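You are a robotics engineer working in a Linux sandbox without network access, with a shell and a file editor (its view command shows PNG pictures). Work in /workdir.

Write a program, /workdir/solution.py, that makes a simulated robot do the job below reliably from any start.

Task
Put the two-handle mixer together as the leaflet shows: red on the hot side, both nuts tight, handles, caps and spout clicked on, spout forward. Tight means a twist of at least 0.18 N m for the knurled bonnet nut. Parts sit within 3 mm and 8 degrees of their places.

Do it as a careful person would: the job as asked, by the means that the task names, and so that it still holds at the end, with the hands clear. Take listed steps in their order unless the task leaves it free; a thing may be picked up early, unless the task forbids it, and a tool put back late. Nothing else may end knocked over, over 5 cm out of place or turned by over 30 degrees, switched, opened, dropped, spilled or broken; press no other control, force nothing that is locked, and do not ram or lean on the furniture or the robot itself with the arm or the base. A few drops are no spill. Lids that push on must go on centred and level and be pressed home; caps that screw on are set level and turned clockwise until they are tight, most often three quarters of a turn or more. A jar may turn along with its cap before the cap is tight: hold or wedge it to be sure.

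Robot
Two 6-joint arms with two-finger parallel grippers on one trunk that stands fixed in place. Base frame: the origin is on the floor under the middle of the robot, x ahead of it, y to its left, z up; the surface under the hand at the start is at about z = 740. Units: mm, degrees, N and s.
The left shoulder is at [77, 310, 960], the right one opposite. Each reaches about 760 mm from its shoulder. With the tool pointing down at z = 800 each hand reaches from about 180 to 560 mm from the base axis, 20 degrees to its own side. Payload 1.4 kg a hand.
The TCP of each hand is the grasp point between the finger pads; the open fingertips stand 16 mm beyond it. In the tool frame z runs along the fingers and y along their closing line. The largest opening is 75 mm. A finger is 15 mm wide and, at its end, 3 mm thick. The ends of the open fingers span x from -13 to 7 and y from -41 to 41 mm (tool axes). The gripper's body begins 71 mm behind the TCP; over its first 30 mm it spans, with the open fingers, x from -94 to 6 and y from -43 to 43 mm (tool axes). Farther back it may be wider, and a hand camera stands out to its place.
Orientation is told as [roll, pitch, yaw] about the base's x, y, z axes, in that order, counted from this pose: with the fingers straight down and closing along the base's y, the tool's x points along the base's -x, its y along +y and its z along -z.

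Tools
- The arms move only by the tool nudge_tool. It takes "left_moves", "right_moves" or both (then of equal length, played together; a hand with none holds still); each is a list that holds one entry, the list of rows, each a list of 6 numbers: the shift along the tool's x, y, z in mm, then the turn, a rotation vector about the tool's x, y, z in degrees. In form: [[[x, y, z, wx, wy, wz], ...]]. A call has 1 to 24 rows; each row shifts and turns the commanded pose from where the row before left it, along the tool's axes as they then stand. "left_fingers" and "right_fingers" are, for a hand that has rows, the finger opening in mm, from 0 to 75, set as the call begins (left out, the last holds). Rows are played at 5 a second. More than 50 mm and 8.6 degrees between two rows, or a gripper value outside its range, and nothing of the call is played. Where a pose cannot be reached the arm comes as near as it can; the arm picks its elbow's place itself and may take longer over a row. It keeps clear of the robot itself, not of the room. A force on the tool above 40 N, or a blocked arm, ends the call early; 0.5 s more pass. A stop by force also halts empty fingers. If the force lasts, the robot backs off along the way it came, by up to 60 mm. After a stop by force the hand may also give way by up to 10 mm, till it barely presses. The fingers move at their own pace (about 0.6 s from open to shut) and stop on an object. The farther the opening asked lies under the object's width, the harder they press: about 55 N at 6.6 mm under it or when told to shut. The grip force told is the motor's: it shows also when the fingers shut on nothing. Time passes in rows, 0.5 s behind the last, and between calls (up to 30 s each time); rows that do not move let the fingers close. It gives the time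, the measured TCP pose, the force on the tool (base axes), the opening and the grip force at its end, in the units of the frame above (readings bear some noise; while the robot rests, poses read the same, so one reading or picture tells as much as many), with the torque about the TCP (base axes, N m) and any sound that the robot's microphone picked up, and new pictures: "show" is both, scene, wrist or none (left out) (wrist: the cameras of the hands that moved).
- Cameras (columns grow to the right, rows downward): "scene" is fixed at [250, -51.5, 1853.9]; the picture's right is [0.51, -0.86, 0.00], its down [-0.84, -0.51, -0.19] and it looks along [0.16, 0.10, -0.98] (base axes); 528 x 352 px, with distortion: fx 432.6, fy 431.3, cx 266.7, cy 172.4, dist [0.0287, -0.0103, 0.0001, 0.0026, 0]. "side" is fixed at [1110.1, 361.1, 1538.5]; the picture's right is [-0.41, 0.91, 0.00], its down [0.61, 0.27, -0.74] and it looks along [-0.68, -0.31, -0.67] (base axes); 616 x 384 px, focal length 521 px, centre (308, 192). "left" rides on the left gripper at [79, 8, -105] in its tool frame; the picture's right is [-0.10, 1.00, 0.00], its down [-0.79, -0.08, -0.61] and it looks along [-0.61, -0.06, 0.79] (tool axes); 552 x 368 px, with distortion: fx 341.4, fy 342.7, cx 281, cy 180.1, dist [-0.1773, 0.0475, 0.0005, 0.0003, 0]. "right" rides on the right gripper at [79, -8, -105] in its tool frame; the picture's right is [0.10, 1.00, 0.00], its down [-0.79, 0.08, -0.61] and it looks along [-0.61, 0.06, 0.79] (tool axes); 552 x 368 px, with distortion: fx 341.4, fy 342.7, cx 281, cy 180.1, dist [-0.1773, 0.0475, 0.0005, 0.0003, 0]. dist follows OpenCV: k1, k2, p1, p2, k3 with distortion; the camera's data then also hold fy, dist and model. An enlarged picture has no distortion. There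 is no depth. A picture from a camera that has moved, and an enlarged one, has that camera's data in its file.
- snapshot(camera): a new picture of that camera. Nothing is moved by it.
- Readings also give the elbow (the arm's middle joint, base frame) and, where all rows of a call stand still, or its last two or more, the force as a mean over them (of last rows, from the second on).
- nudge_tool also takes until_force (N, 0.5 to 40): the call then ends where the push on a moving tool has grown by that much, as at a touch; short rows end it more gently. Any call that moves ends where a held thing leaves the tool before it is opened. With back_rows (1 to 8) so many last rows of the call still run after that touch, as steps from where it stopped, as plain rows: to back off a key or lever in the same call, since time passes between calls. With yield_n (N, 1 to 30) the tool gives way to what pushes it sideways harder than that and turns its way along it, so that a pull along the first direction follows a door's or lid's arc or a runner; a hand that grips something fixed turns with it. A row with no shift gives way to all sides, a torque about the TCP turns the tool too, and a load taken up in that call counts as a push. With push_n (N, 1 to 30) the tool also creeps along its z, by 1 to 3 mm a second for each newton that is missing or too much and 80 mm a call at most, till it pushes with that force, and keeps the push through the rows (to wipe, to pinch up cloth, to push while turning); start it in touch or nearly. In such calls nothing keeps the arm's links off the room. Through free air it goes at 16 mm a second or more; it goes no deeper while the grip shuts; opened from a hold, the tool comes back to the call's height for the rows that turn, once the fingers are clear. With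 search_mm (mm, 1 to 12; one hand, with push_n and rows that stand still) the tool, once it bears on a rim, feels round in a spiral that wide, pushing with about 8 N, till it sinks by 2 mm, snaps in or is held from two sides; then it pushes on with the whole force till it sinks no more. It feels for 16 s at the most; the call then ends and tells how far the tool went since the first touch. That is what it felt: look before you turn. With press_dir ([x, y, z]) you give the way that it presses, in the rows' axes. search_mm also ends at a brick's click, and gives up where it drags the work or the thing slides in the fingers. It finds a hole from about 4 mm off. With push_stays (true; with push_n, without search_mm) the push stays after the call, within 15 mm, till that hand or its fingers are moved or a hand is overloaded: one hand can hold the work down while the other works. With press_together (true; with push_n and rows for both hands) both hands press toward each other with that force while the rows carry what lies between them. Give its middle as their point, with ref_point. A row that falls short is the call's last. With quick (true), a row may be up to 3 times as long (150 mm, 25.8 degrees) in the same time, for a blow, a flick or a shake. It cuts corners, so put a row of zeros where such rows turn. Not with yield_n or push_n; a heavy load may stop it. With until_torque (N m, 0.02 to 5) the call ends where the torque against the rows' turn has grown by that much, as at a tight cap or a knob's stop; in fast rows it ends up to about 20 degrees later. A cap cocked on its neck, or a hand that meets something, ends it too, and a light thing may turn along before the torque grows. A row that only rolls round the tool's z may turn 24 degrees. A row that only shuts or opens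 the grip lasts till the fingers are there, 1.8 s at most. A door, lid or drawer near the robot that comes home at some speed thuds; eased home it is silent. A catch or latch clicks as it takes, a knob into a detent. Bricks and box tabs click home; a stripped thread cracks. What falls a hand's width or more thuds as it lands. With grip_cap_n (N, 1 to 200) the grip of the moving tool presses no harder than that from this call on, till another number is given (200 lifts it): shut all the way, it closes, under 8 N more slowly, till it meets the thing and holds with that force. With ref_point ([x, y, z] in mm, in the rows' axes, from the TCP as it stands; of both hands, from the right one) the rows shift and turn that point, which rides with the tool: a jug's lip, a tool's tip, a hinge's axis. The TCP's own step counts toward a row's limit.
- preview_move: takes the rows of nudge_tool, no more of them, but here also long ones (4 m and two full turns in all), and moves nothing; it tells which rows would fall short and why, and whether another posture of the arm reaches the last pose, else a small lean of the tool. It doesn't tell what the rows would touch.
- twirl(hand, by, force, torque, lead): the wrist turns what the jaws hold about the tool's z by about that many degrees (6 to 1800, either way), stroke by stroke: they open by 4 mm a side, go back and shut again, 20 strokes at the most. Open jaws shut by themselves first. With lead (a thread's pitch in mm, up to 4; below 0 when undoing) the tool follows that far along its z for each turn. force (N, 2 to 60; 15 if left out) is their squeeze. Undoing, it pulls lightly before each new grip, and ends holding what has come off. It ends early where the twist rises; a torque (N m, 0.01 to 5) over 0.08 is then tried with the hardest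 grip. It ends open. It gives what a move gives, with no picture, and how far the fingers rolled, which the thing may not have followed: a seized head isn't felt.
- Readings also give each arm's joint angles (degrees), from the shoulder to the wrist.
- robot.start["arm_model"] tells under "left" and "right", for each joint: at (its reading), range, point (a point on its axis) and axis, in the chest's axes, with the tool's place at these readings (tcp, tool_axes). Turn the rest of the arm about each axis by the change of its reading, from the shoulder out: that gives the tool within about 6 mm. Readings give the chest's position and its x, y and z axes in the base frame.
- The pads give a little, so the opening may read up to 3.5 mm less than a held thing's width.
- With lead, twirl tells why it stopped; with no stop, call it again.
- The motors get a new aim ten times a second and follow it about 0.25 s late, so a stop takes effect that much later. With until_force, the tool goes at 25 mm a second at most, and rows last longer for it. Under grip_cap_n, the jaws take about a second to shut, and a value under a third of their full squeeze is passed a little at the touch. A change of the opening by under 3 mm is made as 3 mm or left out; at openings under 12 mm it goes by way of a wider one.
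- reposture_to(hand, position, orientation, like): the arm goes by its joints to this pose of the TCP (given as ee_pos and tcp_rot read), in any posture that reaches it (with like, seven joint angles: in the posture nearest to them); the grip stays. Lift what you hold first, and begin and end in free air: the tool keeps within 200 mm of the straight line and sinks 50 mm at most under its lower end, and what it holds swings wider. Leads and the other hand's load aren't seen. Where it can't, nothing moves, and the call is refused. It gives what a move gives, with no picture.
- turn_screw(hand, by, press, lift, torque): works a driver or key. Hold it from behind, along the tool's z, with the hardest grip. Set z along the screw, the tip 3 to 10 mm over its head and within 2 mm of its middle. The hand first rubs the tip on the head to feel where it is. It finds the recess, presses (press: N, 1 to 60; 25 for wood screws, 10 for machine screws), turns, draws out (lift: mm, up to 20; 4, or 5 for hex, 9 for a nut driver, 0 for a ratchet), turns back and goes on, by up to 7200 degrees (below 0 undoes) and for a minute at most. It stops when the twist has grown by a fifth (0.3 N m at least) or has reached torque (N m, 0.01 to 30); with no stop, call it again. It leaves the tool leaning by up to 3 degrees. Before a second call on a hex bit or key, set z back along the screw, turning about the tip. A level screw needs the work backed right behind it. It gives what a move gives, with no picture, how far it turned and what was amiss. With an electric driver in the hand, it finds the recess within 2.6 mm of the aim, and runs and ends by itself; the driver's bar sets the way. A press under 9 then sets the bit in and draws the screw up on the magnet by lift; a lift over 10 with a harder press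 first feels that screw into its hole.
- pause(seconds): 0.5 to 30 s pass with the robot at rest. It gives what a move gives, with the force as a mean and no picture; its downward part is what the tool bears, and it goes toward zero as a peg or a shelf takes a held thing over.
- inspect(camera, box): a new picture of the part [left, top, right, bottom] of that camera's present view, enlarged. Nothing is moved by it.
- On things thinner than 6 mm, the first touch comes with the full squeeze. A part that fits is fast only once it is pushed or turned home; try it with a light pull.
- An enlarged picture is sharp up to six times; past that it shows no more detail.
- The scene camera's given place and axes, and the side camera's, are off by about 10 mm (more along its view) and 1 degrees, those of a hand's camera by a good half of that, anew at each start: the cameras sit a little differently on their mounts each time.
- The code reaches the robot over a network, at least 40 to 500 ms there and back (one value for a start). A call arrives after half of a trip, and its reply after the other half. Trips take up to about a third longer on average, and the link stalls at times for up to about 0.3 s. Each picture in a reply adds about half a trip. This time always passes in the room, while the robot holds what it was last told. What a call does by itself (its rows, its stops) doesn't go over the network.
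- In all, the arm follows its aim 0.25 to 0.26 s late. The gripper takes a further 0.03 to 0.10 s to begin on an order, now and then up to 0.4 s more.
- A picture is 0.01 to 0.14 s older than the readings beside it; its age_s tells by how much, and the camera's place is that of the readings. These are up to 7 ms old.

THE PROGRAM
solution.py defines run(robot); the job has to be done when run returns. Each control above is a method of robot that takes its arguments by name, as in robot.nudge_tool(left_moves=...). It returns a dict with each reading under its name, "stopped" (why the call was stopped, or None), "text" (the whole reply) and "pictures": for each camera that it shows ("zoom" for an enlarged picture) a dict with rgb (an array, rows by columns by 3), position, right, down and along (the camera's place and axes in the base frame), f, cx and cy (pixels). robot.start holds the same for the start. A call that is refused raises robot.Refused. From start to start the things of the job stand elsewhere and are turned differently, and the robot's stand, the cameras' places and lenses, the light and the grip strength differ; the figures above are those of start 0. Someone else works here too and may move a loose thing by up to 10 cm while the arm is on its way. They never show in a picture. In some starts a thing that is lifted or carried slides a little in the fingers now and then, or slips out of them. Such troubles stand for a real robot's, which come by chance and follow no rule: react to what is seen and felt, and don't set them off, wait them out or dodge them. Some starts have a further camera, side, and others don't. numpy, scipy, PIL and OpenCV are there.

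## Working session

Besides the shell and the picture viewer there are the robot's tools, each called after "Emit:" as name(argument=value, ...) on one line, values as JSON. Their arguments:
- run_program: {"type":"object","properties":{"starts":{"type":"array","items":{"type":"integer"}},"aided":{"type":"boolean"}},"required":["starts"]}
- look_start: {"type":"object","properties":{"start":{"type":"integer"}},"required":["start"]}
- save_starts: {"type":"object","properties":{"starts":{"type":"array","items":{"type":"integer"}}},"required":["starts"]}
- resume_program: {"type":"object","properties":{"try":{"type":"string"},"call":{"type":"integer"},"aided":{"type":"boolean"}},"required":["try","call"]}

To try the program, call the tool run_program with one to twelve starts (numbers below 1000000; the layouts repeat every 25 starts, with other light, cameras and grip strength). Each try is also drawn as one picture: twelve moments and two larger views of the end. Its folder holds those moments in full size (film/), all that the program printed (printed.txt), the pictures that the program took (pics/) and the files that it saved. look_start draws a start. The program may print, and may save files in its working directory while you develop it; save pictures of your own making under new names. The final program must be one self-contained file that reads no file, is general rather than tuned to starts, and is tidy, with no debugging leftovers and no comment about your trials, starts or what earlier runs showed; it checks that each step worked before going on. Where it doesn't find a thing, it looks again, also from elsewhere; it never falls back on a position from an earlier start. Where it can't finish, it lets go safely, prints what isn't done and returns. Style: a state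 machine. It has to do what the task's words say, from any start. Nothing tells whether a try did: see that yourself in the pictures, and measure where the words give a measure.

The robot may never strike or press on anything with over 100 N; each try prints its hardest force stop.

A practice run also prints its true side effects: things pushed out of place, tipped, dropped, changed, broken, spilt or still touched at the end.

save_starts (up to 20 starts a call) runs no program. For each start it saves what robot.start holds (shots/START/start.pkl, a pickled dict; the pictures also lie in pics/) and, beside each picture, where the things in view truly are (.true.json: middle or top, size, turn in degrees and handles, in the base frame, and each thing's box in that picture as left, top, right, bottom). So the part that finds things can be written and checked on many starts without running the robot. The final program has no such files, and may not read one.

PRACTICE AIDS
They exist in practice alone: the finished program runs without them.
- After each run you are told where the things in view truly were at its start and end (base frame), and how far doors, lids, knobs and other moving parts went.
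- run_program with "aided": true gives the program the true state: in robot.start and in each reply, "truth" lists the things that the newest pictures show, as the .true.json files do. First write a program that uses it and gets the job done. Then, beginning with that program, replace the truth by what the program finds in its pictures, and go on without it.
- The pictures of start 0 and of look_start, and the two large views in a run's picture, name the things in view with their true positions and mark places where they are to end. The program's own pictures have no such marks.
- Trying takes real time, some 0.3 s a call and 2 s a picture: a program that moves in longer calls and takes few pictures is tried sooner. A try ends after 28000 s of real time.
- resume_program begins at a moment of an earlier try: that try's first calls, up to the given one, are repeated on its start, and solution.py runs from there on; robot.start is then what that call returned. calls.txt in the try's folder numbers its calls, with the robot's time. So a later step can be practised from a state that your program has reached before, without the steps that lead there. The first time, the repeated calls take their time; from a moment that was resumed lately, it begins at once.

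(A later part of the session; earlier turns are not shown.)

```bash
cd /workdir; ls; ls dev src tmp | head -120; wc -l src/*.py dev/*.py
```

```text
dev
pics
runs
shots
solution.py
src
start0
tmp
dev:
armfit.py
armfit2.py
b.sh
ba.py
base.py
cal0.py
ck.py
dims.py
e1.py
e2.py
e3.py
e4.py
e5.py
e6.py
e7.py
e8.py
e9.py
find0.py
fingfit.py
kin.py
lg.py
mk.sh
off.py
sh.sh
shape.py
spoutfit.py
stiff.py
tail.py
vis0.py
x1.py
x2.py
x3.py
x4.py
x5.py
x6.py
x6b.py
x7.py
x8.py
x9.py

src:
a_geometry.py
b_shapes.py
c_vision.py
d_belief.py
e_arm.py
f_bench.py
g_body.py
h_parts.py

tmp:
a.png
b.png
ba0.pkl
body.pkl
gauge.npy
kin0.py
m0.png
m1.png
mm.py
mont.py
mz.py
p1.py
t.py
tab.py
   156 src/a_geometry.py
   213 src/b_shapes.py
   140 src/c_vision.py
   113 src/d_belief.py
   135 src/e_arm.py
   170 src/f_bench.py
   115 src/g_body.py
   115 src/h_parts.py
    29 dev/armfit.py
    29 dev/armfit2.py
    61 dev/ba.py
    50 dev/base.py
    28 dev/cal0.py
     4 dev/ck.py
   112 dev/dims.py
    19 dev/e1.py
    24 dev/e2.py
    32 dev/e3.py
    14 dev/e4.py
    14 dev/e5.py
    16 dev/e6.py
    25 dev/e7.py
    21 dev/e8.py
    35 dev/e9.py
    71 dev/find0.py
    42 dev/fingfit.py
    41 dev/kin.py
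     9 dev/lg.py
    20 dev/off.py
    47 dev/shape.py
    44 dev/spoutfit.py
    12 dev/stiff.py
   116 dev/tail.py
    23 dev/vis0.py
    18 dev/x1.py
     4 dev/x2.py
    11 dev/x3.py
     7 dev/x4.py
     9 dev/x5.py
    22 dev/x6.py
    13 dev/x6b.py
     9 dev/x7.py
    14 dev/x8.py
     3 dev/x9.py
  2205 total
```

```bash
cd /workdir; cat src/a_geometry.py src/b_shapes.py
```

```text
"""Puts the two-handle mixer together in the order of its leaflet.

The arms are soft and their readings are degrees off, so the work goes by sight: edge models of
the parts are fitted to the pictures, and one Kalman filter holds the arms' errors, the cameras'
mounts and the places of all things. The body is first drawn near and turned to face the robot,
where both hands can work on it from above. Units: mm, degrees, N, N m.
"""
import math
from dataclasses import dataclass

import cv2
import numpy as np
from scipy.spatial import ConvexHull
from scipy.spatial.transform import Rotation

TABLE = 740.0
SIDES = {"left": 1, "right": -1}


# ---------------------------------------------------------------- geometry

DOWN = np.diag([-1.0, 1.0, -1.0])
UP = np.array([0.0, 0.0, 1.0])


def rot(vector):
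    x, y, z = np.radians(vector)
    angle = math.sqrt(x * x + y * y + z * z) + 1e-12
    K = np.array([[0, -z, y], [z, 0, -x], [-y, x, 0]]) / angle
    return np.eye(3) + math.sin(angle) * K + (1 - math.cos(angle)) * K @ K


def rotvec(R):
    return np.degrees(Rotation.from_matrix(R).as_rotvec())


def pose(R, place):
    T = np.eye(4)
    T[:3, :3], T[:3, 3] = R, place
    return T


def shift(x=0.0, y=0.0, z=0.0):
    return pose(np.eye(3), (x, y, z))


def flat(x, y, z, yaw=0.0):
    return pose(rot((0, 0, yaw)), (x, y, z))


def twist(v):
    return pose(rot(v[3:]), v[:3])


def untwist(T):
    return np.r_[T[:3, 3], rotvec(T[:3, :3])]


def inverse(T):
    return pose(T[:3, :3].T, -T[:3, :3].T @ T[:3, 3])


def apply(T, points):
    return np.asarray(points, float) @ T[:3, :3].T + T[:3, 3]


def length(v):
    return np.linalg.norm(v, axis=-1)


def unit(v):
    return v / np.maximum(length(v)[..., None], 1e-9)


def wrap(angle):
    return (angle + 180) % 360 - 180


def bearing(v):
    return math.degrees(math.atan2(v[1], v[0]))


def tilt(T):
    return math.degrees(math.acos(np.clip(T[2, 2], -1, 1)))


def aim(yaw, lean):
    """A hand's orientation: fingers down, tipped forward by lean, and turned to face yaw."""
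    return rot((0, 0, yaw)) @ rot((0, -lean, 0)) @ DOWN


def between(A, B, step, turn):
    """The poses on the straight way from A to B, without A."""
    move = untwist(inverse(A) @ B)
    count = math.ceil(max(length(move[:3]) / step, length(move[3:]) / turn, 1e-6))
    return [A @ twist(move * (i + 1) / count) for i in range(count)]


class Linkage:
    """One arm's joints as its motors read them."""

    REST = np.array([0, 0, 90, 90, 90, 0.0])
    LOW = np.array([-148, -88, 2, -88, 2, -118.0])
    HIGH = np.array([173, 118, 175, 88, 178, 118.0])
    STIFFNESS = np.radians([80, 80, 80, 10, 10, 10])
    MASSES = np.array([1.4, 1.0, 0.45, 0.4, 0.7])

    def __init__(self, side, height):
        self.side = side
        self.foot = np.array([60, 300 * side, height])
        self.pivots = self.foot + [[0, 0, 0], [20, 0, 0], [20, 0, 264], [265, 0, 324], [265, 0, 250], [265, 0, 250]]
        self.axes = np.array([[0, 0, -side], [0, 1, 0], [0, 1, 0], [0, 1, 0], [side, 0, 0], [0, 0, side]], float)
        self.tool = pose(DOWN, self.foot + [221, 0, 83.7])

    def forward(self, joints):
        """The tool's pose, and each joint's pivot and axis."""
        T, pivots, axes = np.eye(4), [], []
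        for pivot, axis, angle in zip(self.pivots, self.axes, joints - self.REST):
            pivots.append(apply(T, pivot))
            axes.append(T[:3, :3] @ axis)
            R = rot(axis * angle)
            T = T @ pose(R, pivot - R @ pivot)
        return T @ self.tool, np.array(pivots), np.array(axes)

    def solve(self, T):
        """The joints for a pose, and by how much (mm or degrees) they stay inside their limits."""
        R = T[:3, :3]
        wrist = T[:3, 3] - 166.3 * R[:, 2] - 44 * R[:, 0] - self.foot
        swing = bearing(wrist)
        local = rot((0, 0, -swing)) @ R
        sway = math.degrees(math.asin(np.clip(local[1, 2], -1, 1)))
        lean = math.degrees(math.atan2(local[0, 2], -local[2, 2]))
        out = math.hypot(*wrist[:2]) - 20 - 74 * math.sin(math.radians(lean))
        up = wrist[2] + 74 * math.cos(math.radians(lean))
        upper, fore = 264.0, math.hypot(245, 60)
        spare = upper + fore - math.hypot(out, up)
        span = np.clip(math.hypot(out, up), 20, upper + fore - 1e-6)
        elbow = math.degrees(math.acos((span**2 - upper**2 - fore**2) / (2 * upper * fore))) + bearing((245, 60))
        shoulder = 90 - bearing((out, up)) - math.degrees(math.acos((upper**2 + span**2 - fore**2) / (2 * upper * span)))
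        roll = bearing(((rot((0, -lean, 0)) @ rot((sway, 0, 0))).T @ local @ DOWN)[:, 0])
        joints = np.array([-self.side * swing, shoulder, elbow, 180 - lean - shoulder - elbow,
                           90 + self.side * sway, self.side * roll])
        return joints, min(spare, (joints - self.LOW).min(), (self.HIGH - joints).min())

    def weight(self, joints):
        """The torque that the arm's own weight puts on each joint."""
        T, pivots, axes = self.forward(joints)
        middles = np.array([pivots[1:3].mean(0), pivots[2:4].mean(0), pivots[3], pivots[4], apply(T, (-40, 0, -100))])
        moments = np.cross(middles - pivots[:, None], -9.81e-3 * self.MASSES[:, None] * UP)
        return (np.einsum("jkc,jc->jk", moments, axes) * np.triu(np.ones((6, 5)), -1)).sum(1)

    def jacobian(self, joints, point):
        """Joint torques for each unit of force at a point and of torque."""
        _, pivots, axes = self.forward(joints)
        return np.c_[np.cross(axes, point - pivots) / 1000, axes]


# ---------------------------------------------------------------- shapes


def box(low, high):
    return np.array([(x, y, z) for x in (low[0], high[0]) for y in (low[1], high[1]) for z in (low[2], high[2])], float)


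def circle(radius, z=0.0, at=(0, 0), count=16):
    angles = np.linspace(0, 2 * np.pi, count, endpoint=False)
    return np.c_[at[0] + radius * np.cos(angles), at[1] + radius * np.sin(angles), np.full(count, z)]


def rounded(x, y, radii, z):
    """The outline of a rectangle of half sizes x and y with round corners."""
    points = []
    for k, ((sx, sy), r) in enumerate(zip(((1, 1), (-1, 1), (-1, -1), (1, -1)), radii)):
        for angle in np.radians(np.linspace(0, 90, 7) + 90 * k):
            points.append((sx * (x - r) + r * math.cos(angle), sy * (y - r) + r * math.sin(angle), z))
    return points + points[:1]


class Shape:
    """A thing's edges, round sides and solids, in its own frame."""

    def __init__(self):
        self.edges = np.zeros((0, 7))    # point, direction, trust
        self.sides = np.zeros((0, 8))    # point on the axis, axis, radius, slope
        self.solids = []                 # bounding planes, and the profile of a turned solid
        self.skin = np.zeros((0, 3))

    def line(self, points, step=2.0, trust=1.0):
        points = np.array(points, float)
        for a, b in zip(points[:-1], points[1:]):
            count = math.ceil(length(b - a) / step - 1e-6)
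            u = (np.arange(count)[:, None] + 0.5) / max(count, 1)
            self.edges = np.r_[self.edges, np.c_[a + u * (b - a), np.tile([*unit(b - a), trust], (count, 1))]]
        return self

    def ring(self, radius, z, at=(0, 0), trust=1.0, frame=np.eye(4)):
        count = int(np.clip(radius * 4, 20, 56))
        points, along = circle(radius, z, at, count), np.cross(UP, circle(1, count=count))
        self.edges = np.r_[self.edges, np.c_[apply(frame, points), along @ frame[:3, :3].T, np.full(count, trust)]]
        return self

    def tube(self, a, b, first, last, step=2.0):
        a, b = np.array(a, float), np.array(b, float)
        count = math.ceil(length(b - a) / step)
        u = (np.arange(count)[:, None] + 0.5) / count
        self.sides = np.r_[self.sides, np.c_[a + u * (b - a), np.tile(unit(b - a), (count, 1)),
                                             first + u * (last - first), np.full(count, (last - first) / length(b - a))]]
        return self

    def hull(self, points, profile=None):
        self.solids.append((np.unique(ConvexHull(points).equations.round(4), axis=0), profile))
        if profile is None:
            self.skin = np.r_[self.skin, points]
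        return self

    def turned(self, profile, bore=(0, 0), at=(0, 0), shown=True):
        """A solid of (radius, z) pairs from the bottom up; bore is its hole's radius and floor."""
        profile = np.array(profile, float)
        for (r0, z0), (r1, z1) in zip(profile[:-1], profile[1:]):
            if shown and z1 - z0 > 2.4:
                self.tube((*at, z0), (*at, z1), r0, r1, 1.5 if z1 - z0 < 30 else 3)
        for radius, z in profile:
            self.skin = np.r_[self.skin, circle(radius, z, at, 10)]
        r = profile[:, 0].max()
        return self.hull(box((at[0] - r, at[1] - r, profile[0, 1]), (at[0] + r, at[1] + r, profile[-1, 1])),
                         (np.array(at), profile, bore))

    @property
    def ball(self):
        middle = (self.skin.min(0) + self.skin.max(0)) / 2
        return middle, length(self.skin - middle).max()

    def contour(self, eye):
        """Edge points, their directions and trust, with the round sides' outlines as seen from eye."""
        centre, axis, radius, slope = self.sides[:, :3], self.sides[:, 3:6], self.sides[:, 6:7], self.sides[:, 7:]
        height = ((eye - centre) * axis).sum(1, keepdims=True)
        toward = eye - centre - height * axis
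        cos = np.clip((radius + slope * height) / (length(toward)[:, None] + 1e-9), -1, 1)
        toward = unit(toward)
        lines = [self.edges]
        for sign in (1, -1):
            out = cos * toward + sign * np.sqrt(1 - cos * cos) * np.cross(axis, toward)
            lines.append(np.c_[centre + radius * out, unit(axis + slope * out), np.abs(cos) < 0.98])
        lines = np.concatenate(lines)
        return lines[:, :3], lines[:, 3:6], lines[:, 6]

    def hides(self, points, eye, inset=0.35):
        """Which points the solids, shrunk by inset, cover from eye."""
        rays, hidden = eye - points, np.zeros(len(points), bool)
        for planes, profile in self.solids:
            rate = rays @ planes[:, :3].T
            rate[np.abs(rate) < 1e-9] = 1e-9
            cross = -(points @ planes[:, :3].T + planes[:, 3] + inset) / rate
            enter, leave = np.where(rate < 0, cross, 0).max(1).clip(0), np.where(rate > 0, cross, 1).min(1)
            hit = np.nonzero((enter < leave) & ~hidden)[0]
            if profile is not None and len(hit):
                at, outer, (bore, floor) = profile
                steps = enter[hit, None] + (leave - enter)[hit, None] * np.linspace(0, 1, 40) ** 1.5
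                way = points[hit, None] + rays[hit, None] * steps[..., None]
                r, z = length(way[..., :2] - at), way[..., 2]
                wall = np.minimum(*(np.interp(z + d, outer[:, 1], outer[:, 0]) for d in (-inset, inset)))
                hit = hit[((r < wall - inset) & ((r > bore + inset) | (z < floor - inset) | (bore == 0))).any(1)]
            hidden[hit] = True
        return hidden

    def distance(self, points):
        """How far each point lies outside the solids (never more than it truly does)."""
        least = np.full(len(points), np.inf)
        for planes, profile in self.solids:
            if profile is None:
                gap = (points @ planes[:, :3].T + planes[:, 3]).max(1)
            else:
                at, outer, _ = profile
                beside = length(points[:, :2] - at)[:, None] - np.maximum(outer[:-1, 0], outer[1:, 0])
                beyond = np.maximum(points[:, 2:] - outer[1:, 1], outer[:-1, 1] - points[:, 2:])
                gap = (np.hypot(beside.clip(0), beyond.clip(0)) + np.maximum(beside, beyond).clip(None, 0)).min(1)
            least = np.minimum(least, gap)
        return least


WELLS = {"hot": (-76, 0), "cold": (76, 0)}
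GUIDE = (0, 25)
TRAY_FLOOR = 3.7
SOCKETS = {"green": {"hot cartridge": (0, 75), "rod": (70, 75)},
           "teal": {"cold cartridge": (-5, 75), "spout": (65, 75)}}


def body_shape():
    shape = Shape().hull(box((-124.5, -54.5, 0), (124.5, 54.5, 35.5)))
    shape.line(rounded(124.8, 54.6, [0] * 4, 35.3), 8, 0.15)
    shape.line(rounded(105, 29.9, (12, 29.9, 29.9, 12), 49.5), 5, 0.15)
    shape.hull(np.array(rounded(105, 29.5, (12, 29, 29, 12), 38)[::3] + rounded(105, 29.5, (12, 29, 29, 12), 49.5)[::3]))
    for at in WELLS.values():
        x0, x1 = at[0] - 20.1, at[0] + 20.1
        shape.line([(x0, -50.4, 37.6), (x1, -50.4, 37.6), (x1, -35.1, 37.6), (x0, -35.1, 37.6), (x0, -50.4, 37.6)], 4)
        shape.line([(x0, -55.9, 12.9), (x1, -55.9, 12.9), (x1, -55.9, 27.4), (x0, -55.9, 27.4), (x0, -55.9, 12.9)], 5, 0.5)
        shape.turned([(11.8, 51), (11.8, 72), (12.2, 73), (12.2, 85)], (9, 55), at)
        shape.ring(8.5, 84, at).ring(11.3, 86, at).ring(11.8, 51, at, 0.3)
    shape.turned([(14.9, 51), (14.9, 75.5)], (9.5, 55)).ring(9.06, 75.5).ring(14, 76.5).ring(14.9, 51, trust=0.3)
    return shape.turned([(5, 51), (5, 74)], (3, 55), GUIDE).ring(5, 74, GUIDE)


def tray_shape(colour):
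    shape = Shape()
    shape.line(rounded(110, 120, [10] * 4, 0.5), 8, 0.3).line(rounded(109, 119, [9] * 4, 9), 8, 0.3)
    for sign in (-1, 1):
        shape.hull(box((-109, sign * 116, 0), (109, sign * 119.5, 9.5)))
        shape.hull(box((sign * 106, -119, 0), (sign * 109.5, 119, 9.5)))
    for name, at in SOCKETS[colour].items():
        radius, top = {"rod": (5.5, 28), "spout": (12.3, 26)}.get(name, (11.5, 11))
        shape.turned([(radius, TRAY_FLOOR), (radius, top)], (radius - 2.5, TRAY_FLOOR), at, shown=False)
    return shape


def spout_shape():
    shape = Shape().turned([(8.7, 0), (8.7, 23.5), (15, 23.5), (15, 30.7), (11, 33), (8.3, 33), (8.3, 68.3)])
    shape.ring(15, 23.5).ring(15, 30.7)
    frames = [shift(y=-35.7, z=68.3) @ twist((0, 0, 0, angle, 0, 0)) @ shift(y=35.7) for angle in np.linspace(0, 168, 13)]
    for a, b in zip(frames[:-1], frames[1:]):
        shape.tube(a[:3, 3], b[:3, 3], 8.3, 8.3, 4)
    for a, b in zip(frames[:-2:2], frames[2::2]):
        shape.hull(np.r_[apply(a, circle(8, count=8)), apply(b, circle(8, count=8))])
    end = frames[-1]
    shape.tube(apply(end, (0, 0, -1)), apply(end, (0, 0, 12.5)), 10.2, 10.2).ring(10.2, -1, frame=end).ring(10.2, 12.5, frame=end)
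    return shape.hull(apply(end, np.r_[circle(10.2, -1, count=10), circle(10.2, 12.5, count=10)]))


def finger_shape(gap):
    shape = Shape()
    for sign in (-1, 1):
        def finger(*points):
            return [(x, sign * (gap / 2 + y), z) for x, y, z in points]
        shape.line(finger((6, 3, 15), (6, 7.6, -11.2), (6, 22.2, -46.4)), 3)
        shape.line(finger((6, 2.4, 16), (6, 0, 16)), 0.6)
        shape.line(finger((5, 0, 16), (-5.7, 0, 16), (-23.8, 0.3, -5), (-50, 2.3, -33)), 2.5)
        shape.hull(np.array(finger((6, 0, 16), (6, 2.8, 16), (-5.7, 0, 16), (-5.7, 2, 16), (6, 0, -11), (6, 7.6, -11), (-29, 1, -11))))
        shape.hull(np.array(finger((6, 0, -11), (6, 7.6, -11), (-29, 1, -11), (6, 2, -75), (6, 28, -75), (6, 28, -58),
                                   (-80, 4, -75), (-75, 4, -58))))
    return shape.hull(box((-94, -43, -101), (6, 43, -68)))


def hand_skin(gap, side):
    """Points all over a hand and its camera."""
    points = []
    for z in (16, 12, 8, 3, -3, -11, -22, -34, -46, -58, -72):
        thick, back = np.interp(-z, (-16, 11, 58), (3, 7.6, 28)), np.interp(-z, (-16, 5, 58), (-5.7, -23.8, -75))
        for u in np.linspace(0, 1, 5):
            points += [(6 + u * (back - 6), sign * (gap / 2 + y), z) for sign in (-1, 1) for y in (0, thick + u * (3 - thick))]
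    points += [(x, y, z) for x in np.linspace(-94, 6, 6) for y in np.linspace(-48, 48, 7) for z in (-71, -100)]
    points += [(x, 8 * side + y, z) for x in (25, 45, 65, 80, 100) for y in (-15, 0, 15) for z in (-95, -112, -130)]
    return np.array(points)


SHAPES = {
    "seat": Shape().turned([(8.1, 0), (8.1, 9.3), (7.5, 10)], (3.2, 0)).ring(7.7, 9.7).ring(8.0, 0.5).ring(3.2, 10, trust=0.3),
    "cartridge": Shape().turned([(8.3, 0), (8.3, 21.8), (11.3, 21.8), (11.3, 26.4), (5.7, 26.4), (5.7, 44.1), (3.9, 44.1), (3.9, 61.3)])
    .ring(11.3, 21.8).ring(11.3, 26.2).ring(5.7, 26.4).ring(3.9, 44.1).ring(3.3, 62),
    "nut": Shape().turned([(16.2, 0), (16.2, 16.3), (15.8, 17)], (6.5, 0)).ring(15.8, 17).ring(6.5, 17).ring(16.2, 0, trust=0.3),
    "bell": Shape().turned([(25, 0), (21.2, 45.4), (18.3, 49)], (6.6, 0)).ring(18.3, 49).ring(6.6, 49).ring(21.2, 45.4, trust=0.3)
    .ring(25, 0, trust=0.3),
    "handle": Shape().turned([(8, 0), (8, 8), (21.7, 8), (21.7, 17.4), (20.5, 17.4), (20.5, 24.2), (21.7, 24.2), (21.7, 30), (21.4, 31)],
                             (8.4, 23.4)).ring(21.4, 31).ring(9.5, 31).ring(8.4, 23.4).ring(20.5, 17.4).ring(21.7, 24.2, trust=0.3)
    .ring(21.7, 8, trust=0.3),
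    "cap": Shape().turned([(8.2, 0), (8.2, 7), (11, 7), (11, 14.5), (9.5, 16)]).ring(11, 7).ring(11, 14.5).ring(9.5, 16, trust=0.3)
    .ring(8.2, 0.5, trust=0.3),
    "spout": spout_shape(),
    "rod": Shape().turned([(2.36, 0), (2.36, 85.3), (6.5, 85.3), (6.5, 98.4), (5, 100)]).ring(6.5, 85.3).ring(6.5, 98.4).ring(5, 100),
}
```

```bash
cd /workdir; cat src/c_vision.py src/d_belief.py
```

```text
# ---------------------------------------------------------------- fitting shapes to pictures


def sample(image, pixels):
    pixels = pixels.astype(np.float32)
    return cv2.remap(image, pixels[..., 0], pixels[..., 1], cv2.INTER_LINEAR)


class Picture:
    def __init__(self, data, camera):
        self.camera = camera
        self.image = cv2.GaussianBlur(np.asarray(data["rgb"], np.float32), (0, 0), 0.7)
        self.size = np.array(self.image.shape[1::-1])
        self.focal = np.array([data["f"], data.get("fy", data["f"])])
        self.centre = np.array([data["cx"], data["cy"]])
        self.lens = np.array(data.get("dist", np.zeros(5)), float)
        self.grains = {}

    def project(self, points):
        """The pixels of points given in the camera's frame."""
        ray = points[..., :2] / np.maximum(points[..., 2:], 1.0)
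        ray = ray / np.maximum(1, length(ray)[..., None] / 1.5)
        x, y = ray[..., 0], ray[..., 1]
        r2, (k1, k2, p1, p2, _) = x * x + y * y, self.lens
        scale = 1 + k1 * r2 + k2 * r2 * r2
        bent = np.stack([x * scale + 2 * p1 * x * y + p2 * (r2 + 2 * x * x),
                         y * scale + p1 * (r2 + 2 * y * y) + 2 * p2 * x * y], -1)
        return bent * self.focal + self.centre

    def shows(self, points, border=3):
        pixels = self.project(points)
        return (points[..., 2] > 20) & (pixels > border).all(-1) & (pixels < self.size - 1 - border).all(-1)

    def grain(self, blur):
        """The way the edges run at each pixel, as cosine and sine of twice their angle."""
        if not self.grains:
            gx, gy = (cv2.Sobel(self.image, cv2.CV_32F, *order, scale=1 / 8) for order in ((1, 0), (0, 1)))
            xx, yy, xy = (gx * gx).sum(2), (gy * gy).sum(2), (gx * gy).sum(2)
            peak = cv2.dilate(xx + yy, np.ones((3, 3))) + 25
            self.grains[0] = np.dstack([(xx - yy) / peak, 2 * xy / peak])
        if blur not in self.grains:
            self.grains[blur] = cv2.GaussianBlur(self.grains[0], (0, 0), blur) * math.hypot(1, blur)
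        return self.grains[blur]


class Outline:
    """What a picture should show of a shape at pose T (in the camera's frame), behind the blockers."""

    def __init__(self, picture, shape, T, blockers):
        eye = inverse(T)[:3, 3]
        points, along, trust = shape.contour(eye)
        seen = picture.shows(apply(T, points)) & (trust > 0)
        seen[seen] = ~shape.hides(points[seen], eye)
        for other, place in blockers:
            back = inverse(place)
            seen[seen] = ~other.hides(apply(back @ T, points[seen]), back[:3, 3], -0.4)
        self.points, self.trust = points[seen], trust[seen]
        spots = apply(T, self.points)
        self.pixels = picture.project(spots)
        way = unit(picture.project(apply(T, self.points + 0.1 * along[seen])) - self.pixels)
        self.normals = np.c_[-way[:, 1], way[:, 0]]
        self.grain = np.c_[self.normals[:, 0] ** 2 - self.normals[:, 1] ** 2, 2 * self.normals.prod(1)]
        motions = np.concatenate([np.tile(np.eye(3), (len(spots), 1, 1)), np.radians(np.cross(np.eye(3), self.points[:, None]))], 1)
        self.flow = (picture.project(spots[:, None] + 0.01 * motions @ T[:3, :3].T) - self.pixels[:, None]) * 100
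        self.enough = len(spots) >= 14

    def agreement(self, picture):
        return float((sample(picture.grain(0), self.pixels[None])[0] * self.grain).sum(1).mean()) if self.enough else 0.0


@dataclass
class Fit:
    T: np.ndarray          # the thing in the camera's frame
    weight: np.ndarray     # how firmly the edges fix each small motion of it
    pull: np.ndarray       # which way they would still draw it
    score: float


def refine(picture, shape, T, expected, firmness, blockers):
    """Draws a pose onto the nearest edges, held by the expected pose."""
    for reach in (3, 2, 2):
        outline = Outline(picture, shape, T, blockers)
        if not outline.enough:
            return Fit(T, np.zeros((6, 6)), np.zeros(6), 0.0)
        steps = np.arange(-reach - 1, reach + 1.1, 0.5)
        colours = sample(picture.image, outline.pixels[:, None] + outline.normals[:, None] * steps[:, None])
        change = length(colours[:, 2:] - colours[:, :-2])
        before, here, after = change[:, :-2], change[:, 1:-1], change[:, 2:]
        offsets = steps[2:-2] + 0.25 * (before - after) / np.minimum(before - 2 * here + after, -1e-3)
        strength = ((here >= before) & (here > after)) * here**3 / (here**2 + 64) / (here.max(1, keepdims=True) + 1e-3)
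        A = np.einsum("nkc,nc->nk", outline.flow, outline.normals)
        move, rows, home = np.zeros(6), np.arange(len(A)), untwist(inverse(T) @ expected)
        for width in (0.6 * reach, 0.4 * reach, 0.3 * reach, 0.5):
            weights = strength / (1 + ((offsets - (A @ move)[:, None]) / width) ** 2) ** 2
            best = weights.argmax(1)
            weights = weights[rows, best] * outline.trust
            weight, pull = A.T @ (A * weights[:, None]), A.T @ (weights * offsets[rows, best])
            move = np.linalg.solve(weight + firmness, pull + firmness @ home)
        T = T @ twist(move)
    return Fit(T, weight, pull - weight @ move, Outline(picture, shape, T, blockers).agreement(picture))


def locate(picture, shape, expected, spread, blockers=(), count=1200):
    """The pose that best explains the picture's edges, searched within the covariance spread."""
    outline = Outline(picture, shape, expected, blockers)
    if not outline.enough:
        return Fit(expected, np.zeros((6, 6)), np.zeros(6), 0.0)
    rng, firmness = np.random.default_rng(0), np.linalg.inv(spread)
    some = rng.permutation(len(outline.points))[:220]
    points, grain = outline.points[some].astype(np.float32), outline.grain[some].astype(np.float32)
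    root = np.linalg.cholesky(spread)
    flow = np.swapaxes(outline.flow[some], 1, 2).reshape(-1, 6) @ root
    values, axes = np.linalg.eigh(flow.T @ flow / len(some))
    pixels, root = np.sqrt(np.maximum(values, 1e-9)), root @ axes
    guesses, span = np.r_[np.zeros((1, 6)), rng.normal(size=(count, 6)) * 1.2], pixels.max() / 4
    while True:
        moves = guesses @ root.T
        turns = expected[:3, :3] @ Rotation.from_rotvec(np.radians(moves[:, 3:])).as_matrix()
        spots = points @ np.swapaxes(turns, 1, 2).astype(np.float32) + apply(expected, moves[:, :3])[:, None].astype(np.float32)
        blur = max(b for b in (0, 1, 2, 3, 4, 6) if b <= span * 0.8)
        scores = (sample(picture.grain(blur), picture.project(spots)) * grain).sum(2).mean(1) - 0.004 * (guesses**2).sum(1)
        best = []
        for i in np.argsort(-scores)[:300]:
            if len(best) < 24 and (not best or length((guesses[best] - guesses[i]) * pixels).min() > max(span * 0.7, 1.5)):
                best.append(i)
        guesses = guesses[best]
        if span < 1:
            break
        parents = guesses[(rng.random(count) ** 2 * len(best)).astype(int)]
        guesses = np.r_[guesses, parents + rng.normal(size=(count, 6)) * np.minimum(span / pixels, 0.6)]
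        span *= 0.6

    def worth(fit):
        off = untwist(inverse(expected) @ fit.T)
        return fit.score - 0.004 * off @ firmness @ off

    starts = [expected] + [expected @ twist(root @ guess) for guess in guesses[:3]]
    return max((refine(picture, shape, T, expected, firmness, blockers) for T in starts), key=worth)


# ---------------------------------------------------------------- what is known, and how well


class Belief:
    """A Kalman filter over the small errors of all frames."""

    FLOOR = np.diag([0.08, 0.08, 0.08, 0.08, 0.08, 0.08]) ** 2    # what no single picture can beat

    def __init__(self):
        self.mean, self.cov = np.zeros(0), np.zeros((0, 0))

    def add(self, sigmas):
        slots = np.arange(len(sigmas)) + len(self.mean)
        self.mean, self.cov = np.r_[self.mean, np.zeros(len(sigmas))], np.pad(self.cov, (0, len(sigmas)))
        self.loosen(slots, sigmas)
        return slots

    def loosen(self, slots, sigmas):
        self.cov[slots, slots] += np.square(sigmas)

    def fade(self, slots, keep, sigmas):
        """Lets errors be partly forgotten and drawn anew."""
        self.mean[slots] *= keep
        self.cov[slots] *= np.reshape(keep, (-1, 1))
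        self.cov[:, slots] *= keep
        self.loosen(slots, np.sqrt(1 - np.square(keep)) * sigmas)

    def relation(self, a, b, state=None):
        """Frame b as seen from frame a (None: the room), and how that changes with the state."""
        state = self.mean if state is None else state
        A, B = np.eye(4) if a is None else a.at(state), b.at(state)
        T = inverse(A) @ B
        slope = np.zeros((6, len(state)))
        of_a, of_b = set() if a is None else a.depends(), b.depends()
        for slot in of_a ^ of_b:
            nudged = state.copy()
            nudged[slot] += 0.01
            D = inverse(T) @ (inverse(a.at(nudged)) @ B if slot in of_a else inverse(A) @ b.at(nudged))
            slope[:, slot] = np.r_[D[:3, 3], np.degrees([D[2, 1] - D[1, 2], D[0, 2] - D[2, 0], D[1, 0] - D[0, 1]]) / 2] * 100
        return T, slope

    def spread(self, a, b):
        T, slope = self.relation(a, b)
        return T, slope @ self.cov @ slope.T + self.FLOOR

    def surprise(self, a, b, fit):
        """The squared distance, in standard deviations, of a fit from what was believed."""
        T, spread = self.spread(a, b)
        pull = fit.pull - fit.weight @ untwist(inverse(fit.T) @ T)
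        move = np.linalg.solve(fit.weight + np.linalg.inv(spread), pull)
        return float(move @ np.linalg.solve(spread, move))

    def update(self, a, b, fit):
        soften = np.linalg.inv(np.eye(6) + fit.weight @ self.FLOOR)
        weight, pull, state = soften @ fit.weight, soften @ fit.pull, self.mean
        for _ in range(4):
            T, slope = self.relation(a, b, state)
            off = untwist(inverse(fit.T) @ T) - slope @ (state - self.mean)
            gain = self.cov @ slope.T @ np.linalg.inv(np.eye(6) + weight @ slope @ self.cov @ slope.T)
            last, state = state, self.mean + gain @ (pull - weight @ off)
            if np.abs(state - last).max() < 0.5:
                break
        self.mean = state
        self.cov = self.cov - gain @ weight @ slope @ self.cov
        self.cov = (self.cov + self.cov.T) / 2


class Frame:
    """A pose that rides on a parent frame (None: the room), with six errors in the belief."""

    def __init__(self, belief, parent, base, sigmas):
        self.belief, self.parent, self.base = belief, parent, base
        self.slots = belief.add(sigmas)

    def at(self, state):
        local = self.base @ twist(state[self.slots])
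        return local if self.parent is None else self.parent.at(state) @ local

    def depends(self):
        return set(self.slots) | (set() if self.parent is None else self.parent.depends())

    @property
    def T(self):
        return self.at(self.belief.mean)

    @property
    def local(self):
        return self.base @ twist(self.belief.mean[self.slots])

    def put(self, parent, base, sigmas):
        """Forgets the old pose."""
        self.parent, self.base = parent, base
        self.belief.fade(self.slots, np.zeros(6), sigmas)

    def loosen(self, sigmas):
        self.belief.loosen(self.slots, sigmas)

    def hand_over(self, parent, sigmas):
        """Makes the frame ride on another parent from where it is now."""
        belief = self.belief
        self.base, slope = belief.relation(parent, self)
        change = np.eye(len(belief.mean))
        change[self.slots] = slope
        self.parent, belief.mean[self.slots], belief.cov = parent, 0, change @ belief.cov @ change.T
        self.loosen(sigmas)


class Thing(Frame):
    def __init__(self, belief, name, shape, base, sigmas):
        super().__init__(belief, None, base, sigmas)
        self.name, self.shape = name, shape
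```

```bash
cd /workdir; cat src/e_arm.py src/f_bench.py
```

```text
# ---------------------------------------------------------------- the robot


class Link:
    """Calls the robot and keeps its latest readings."""

    def __init__(self, robot):
        self.robot, self.readings, self.arms, self.heard = robot, dict(robot.start), [], ""

    def __call__(self, tool, **arguments):
        reply = getattr(self.robot, tool)(**arguments)
        self.readings.update(reply)
        for arm in self.arms:
            arm.read()
        return reply


def camera_pose(data):
    U, _, V = np.linalg.svd(np.c_[data["right"], data["down"], data["along"]])
    return pose(U @ V, data["position"])


class Arm:
    """An arm that is told true poses; the belief turns them into what its motors must read."""

    SAG = np.array([0, 0.05, 0.18, 0.45, 1.1, 0])         # degrees for each N m
    PLAY = np.array([0.04, 0.06, 0.08, 0.2, 0.2, 0.3])

    def __init__(self, link, belief, name):
        self.link, self.belief, self.name, self.side = link, belief, name, SIDES[name]
        self.linkage = Linkage(self.side, link.readings["chest position"][2])
        self.offsets = belief.add([1, 1, 1, 2, 2, 3])
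        self.sag = belief.add([0, 0.04, 0.1, 0.25, 0.4, 0])
        self.stand = belief.add([8, 8, 6])
        self.play = belief.add(self.PLAY)
        self.joints, self.lag = None, np.zeros(6)
        self.read()
        self.command = self.reading
        mount = inverse(self.reading) @ camera_pose(link.readings["pictures"][name])
        self.camera = Frame(belief, self, mount, [5.5, 5.5, 5.5, 0.4, 0.4, 0.4])
        self.first_picture = Picture(link.readings["pictures"][name], self.camera)
        link.arms.append(self)

    def value(self, key):
        return np.array(self.link.readings[f"{self.name}_{key}"], float)

    def read(self):
        self.reading = pose(Rotation.from_euler("xyz", self.value("tcp_rot"), degrees=True).as_matrix() @ DOWN, self.value("ee_pos"))
        joints = self.linkage.solve(self.reading)[0]
        if self.joints is not None:
            self.belief.fade(self.play, np.exp(-np.abs(joints - self.joints).max() / 25) * np.ones(6), self.PLAY)
        self.joints, self.load = joints, self.linkage.weight(joints)
        self.gap = float(self.value("finger_gap"))

    def bend(self, state, load):
        return state[self.offsets] + state[self.play] + (self.SAG + state[self.sag]) * load

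    def at(self, state):
        return shift(*state[self.stand]) @ self.linkage.forward(self.joints + self.bend(state, self.load))[0]

    def depends(self):
        return {*self.offsets, *self.sag[1:5], *self.stand, *self.play}

    @property
    def T(self):
        return self.at(self.belief.mean)

    def joints_for(self, T):
        joints = self.linkage.solve(shift(*-self.belief.mean[self.stand]) @ T)[0]
        return joints - self.bend(self.belief.mean, self.linkage.weight(joints))

    def room(self, T):
        """By how much a true pose stays within reach."""
        joints, room = self.linkage.solve(shift(*-self.belief.mean[self.stand]) @ T)
        joints = joints - self.belief.mean[self.offsets]
        return min(room, (joints - Linkage.LOW).min(), (Linkage.HIGH - joints).min())

    def facing(self, place):
        return bearing(np.asarray(place)[:2] - self.linkage.foot[:2])

    def command_for(self, T, push=None, point=None):
        """The command under which the hand stays at T while it exerts push (force, torque) at point."""
        joints = self.joints_for(T) + self.lag
        if push is not None:
            joints = joints + self.linkage.jacobian(joints, T[:3, 3] if point is None else point) @ push / Linkage.STIFFNESS
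        return self.linkage.forward(joints)[0]

    def drive(self, commands, fingers=None, show=None, **options):
        """Plays commands, one a row. Gives the last reply; its "stopped" tells of any early end."""
        for first in range(0, len(commands), 24):
            chunk = commands[first:first + 24]
            rows = [untwist(inverse(a) @ b).round(4).tolist() for a, b in zip([self.command] + chunk, chunk)]
            arguments = {f"{self.name}_moves": [rows], **options}
            if fingers is not None:
                arguments[f"{self.name}_fingers"] = float(np.clip(fingers, 0, 75))
            if show and first + 24 >= len(commands):
                arguments["show"] = show
            reply = self.link("nudge_tool", **arguments)
            self.command = chunk[-1]
            if not reply["stopped"] and "out of reach" in reply["text"]:
                reply["stopped"] = "out of reach"
            if reply["stopped"]:
                self.command, self.lag = self.reading, np.zeros(6)
                break
        return reply

    def move(self, *targets, step=25, turn=8, rest=0, push=None, point=None, **options):
        """Goes straight from pose to pose."""
        commands = [self.command]
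        for T in targets:
            commands += between(commands[-1], self.command_for(T, push, point), step, turn)
            commands.append(commands[-1])
        return self.drive(commands[1:-1] + [commands[-1]] * rest, **options)

    def stay(self, rows=3, **options):
        return self.drive([self.command] * rows, **options)

    def miss(self, T, point=(0, 0, 0)):
        """How far a point of the hand lies from where the pose T would put it."""
        return apply(self.T, point) - apply(T, point)

    def learn_lag(self, T, gain=0.7):
        self.lag = np.clip(self.lag + gain * (self.joints_for(T) - self.joints), -2.5, 2.5)

    def settle(self, T, across=0.5, upright=1.0, point=(0, 0, 0), tries=8):
        """Works against the joints' friction till a point of the hand is where the pose T puts it."""
        for _ in range(tries):
            miss = self.miss(T, point)
            if length(miss[:2]) < across and abs(miss[2]) < upright:
                return True
            self.learn_lag(T)
            self.move(T, step=1.5)
        return False


# ---------------------------------------------------------------- the bench: looking and finding ways


class Trouble(Exception):
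    """A step that did not work."""


STANDING = np.array([1, 1, 0, 0, 0, 0.0])
LEAFLET = Shape().hull(box((700, -450, TABLE), (900, 450, TABLE + 260)))


class Bench:
    """The arms, the things on the table, and how to look at them and move between them."""

    def __init__(self, robot):
        self.link, self.belief = Link(robot), Belief()
        self.arms = {name: Arm(self.link, self.belief, name) for name in SIDES}
        self.scene = Frame(self.belief, None, camera_pose(robot.start["pictures"]["scene"]), [10, 10, 15, 1, 1, 1])
        self.things = {}

    def add(self, name, shape, T, sigmas):
        self.things[name] = Thing(self.belief, name, shape, T, sigmas)
        return self.things[name]

    # looking

    def picture(self, arm, reply=None):
        if not reply or arm.name not in reply.get("pictures", {}):
            reply = self.link("snapshot", camera=arm.name)
        return Picture(reply["pictures"][arm.name], arm.camera)

    def close_up(self, arm, points, margin=25):
        """An enlarged picture of what a hand's camera shows round some points of the room."""
        whole = arm.first_picture
        pixels = whole.project(apply(inverse(arm.camera.T), points))
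        size = whole.size * np.clip(((np.ptp(pixels, axis=0) + 2 * margin) / whole.size).max(), 0.2, 0.9)
        corner = np.clip((pixels.min(0) + pixels.max(0) - size) / 2, 0, whole.size - size)
        reply = self.link("inspect", camera=arm.name, box=[int(v) for v in (*corner, *(corner + size))])
        return Picture(reply["pictures"]["zoom"], arm.camera)

    def blockers(self, picture, thing, T):
        """The things that may stand between a picture's camera and a thing."""
        back, found = inverse(picture.camera.T), []
        middle, radius = thing.shape.ball
        middle = apply(T, middle)
        for other in self.things.values():
            place = back @ other.T
            centre, size = other.shape.ball
            centre = apply(place, centre)
            along = np.clip(centre @ middle / (middle @ middle), 0, 1)
            if other is not thing and length(centre - along * middle) < size + radius:
                found.append((other.shape, place))
        arm = picture.camera.parent
        return found + ([(finger_shape(arm.gap), inverse(picture.camera.local))] if arm else [])

    def see(self, picture, thing, loose=None, least=0.3):
        """Fits a thing to a picture and learns from it. With loose, it may have moved by so much."""
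        T, spread = self.belief.spread(picture.camera, thing)
        spread = 1.5 * spread + np.diag(np.square([0.3] * 6 if loose is None else np.maximum(loose, 0.3)))
        fit = locate(picture, thing.shape, T, spread, self.blockers(picture, thing, T))
        if fit.score < least:
            return False
        if self.belief.surprise(picture.camera, thing, fit) > 22:
            if loose is None:
                return False
            thing.loosen(loose)
        self.belief.update(picture.camera, thing, fit)
        return True

    def see_fingers(self, arm, picture):
        T, spread = self.belief.spread(arm.camera, arm)
        fit = locate(picture, finger_shape(arm.gap), T, spread + np.eye(6) * 0.05)
        if fit.score > 0.45:
            self.belief.update(arm.camera, arm, fit)
        return fit.score > 0.45

    # finding ways

    def clearance(self, arm, poses, gap=None, ignore=(), floor=True, load=None):
        """For each pose, how near the hand, and what it carries, would come to anything."""
        skin = hand_skin(arm.gap if gap is None else gap, arm.side)
        if load is not None:
            skin = np.r_[skin, apply(load.local, load.shape.skin)]
        points = np.concatenate([apply(T, skin) for T in poses])
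        least = np.minimum(points[:, 2] - TABLE if floor else np.inf, LEAFLET.distance(points))
        for thing in self.things.values():
            if thing not in ignore and thing.parent is not arm:
                local = apply(inverse(thing.T), points)
                middle, radius = thing.shape.ball
                near = length(local - middle) < radius + 30
                if near.any():
                    least[near] = np.minimum(least[near], thing.shape.distance(local[near]))
        return least.reshape(len(poses), -1).min(1).clip(None, 30)

    def carried(self, arm):
        return next((thing for thing in self.things.values() if thing.parent is arm), None)

    def route(self, arm, goal, gap=None):
        """The corners of a clear way to the goal that stays within reach."""
        start, load, best = arm.T, self.carried(arm), (-np.inf, None)

        def raised(T, height):
            T = shift(z=max(height - T[2, 3], 0)) @ T
            for _ in range(30):
                if arm.room(T) > 8:
                    break
                T = shift(*(5 * unit(arm.linkage.foot[:2] - T[:2, 3]))) @ T
            return T

        ends = self.clearance(arm, [start, goal], gap, load=load)
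        low = min(start[2, 3], goal[2, 3])
        for rise in (0, 25, 50, 80, 110, 150, 190, 230):
            corners = [raised(start, low + rise), raised(goal, low + rise), goal] if rise else [goal]
            way = [T for a, b in zip([start] + corners, corners) for T in between(a, b, 10, 6)]
            from_ends = np.array([[length(untwist(inverse(T) @ end)) for end in (start, goal)] for T in way])
            wanted = np.minimum(18, (ends - 1 + 0.25 * from_ends).min(1))
            reach = min(arm.room(T) for T in way[::2]) - min(4, arm.room(start) - 1)
            worth = min((self.clearance(arm, way, gap, load=load) - wanted).min(), reach)
            if worth > best[0]:
                best = worth, corners
            if worth >= 0:
                break
        if best[0] < -10:
            raise Trouble(f"the {arm.name} hand finds no clear way")
        corners = best[1]
        return [T for before, T in zip([start] + corners, corners) if T is goal or length(untwist(inverse(before) @ T)) > 1]

    def travel(self, arm, goal, fingers=None, **options):
        arm.lag = np.zeros(6)
        reply = arm.move(*self.route(arm, goal, max(arm.gap, fingers or 0)), fingers=fingers, **options)
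        if reply["stopped"]:
            raise Trouble(f"the {arm.name} hand was stopped on its way")
        return reply

    def park(self, arm):
        home = pose(aim(20 * arm.side, 0), (240, 450 * arm.side, TABLE + 235))
        if length(arm.T[:3, 3] - home[:3, 3]) > 45:
            self.travel(arm, home, step=40)

    def take_turn(self, arm):
        """Gives the table to one arm."""
        for other in self.arms.values():
            if other is not arm:
                self.park(other)

    def viewpoint(self, arm, target, yaw, lean, distance):
        """The hand's pose from which its camera sees a point, a little in front of the fingers."""
        R, mount = aim(yaw, lean), arm.camera.local
        return pose(R, target - R @ apply(mount, distance * unit(np.array([0, -0.17, 1]))))

    def view(self, arm, target, choices, fingers=None):
        """Goes to the first free viewpoint of the choices (yaw from the arm's own, lean, distance); gives its picture."""
        for yaw, lean, distance in choices:
            T = self.viewpoint(arm, target, arm.facing(target) + yaw, lean, distance)
            if arm.room(T) > 12 and self.clearance(arm, [T], fingers)[0] > 25:
                return self.picture(arm, self.travel(arm, T, fingers, step=35, rest=2, show="wrist"))
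        return None


    def close_in(self, arm, thing, hold, gap, back=45):
        """Brings the open fingers round a thing; hold() gives their pose from what is known of it."""
        reply = self.travel(arm, hold() @ shift(z=-back), gap, rest=2, show="wrist")
        if not self.see(self.picture(arm, reply), thing, 8 * STANDING):
            raise Trouble(f"the {thing.name} is not where it was")
        T = hold()
        for depth in (-back + 10, -12, 0):
            arm.move(T @ shift(z=depth), step=8)
            arm.settle(T @ shift(z=depth), 1.0, 1.5, (0, 0, 16), 4)
            dbg('close_in', depth, arm.miss(T @ shift(z=depth), (0, 0, 16)))
```

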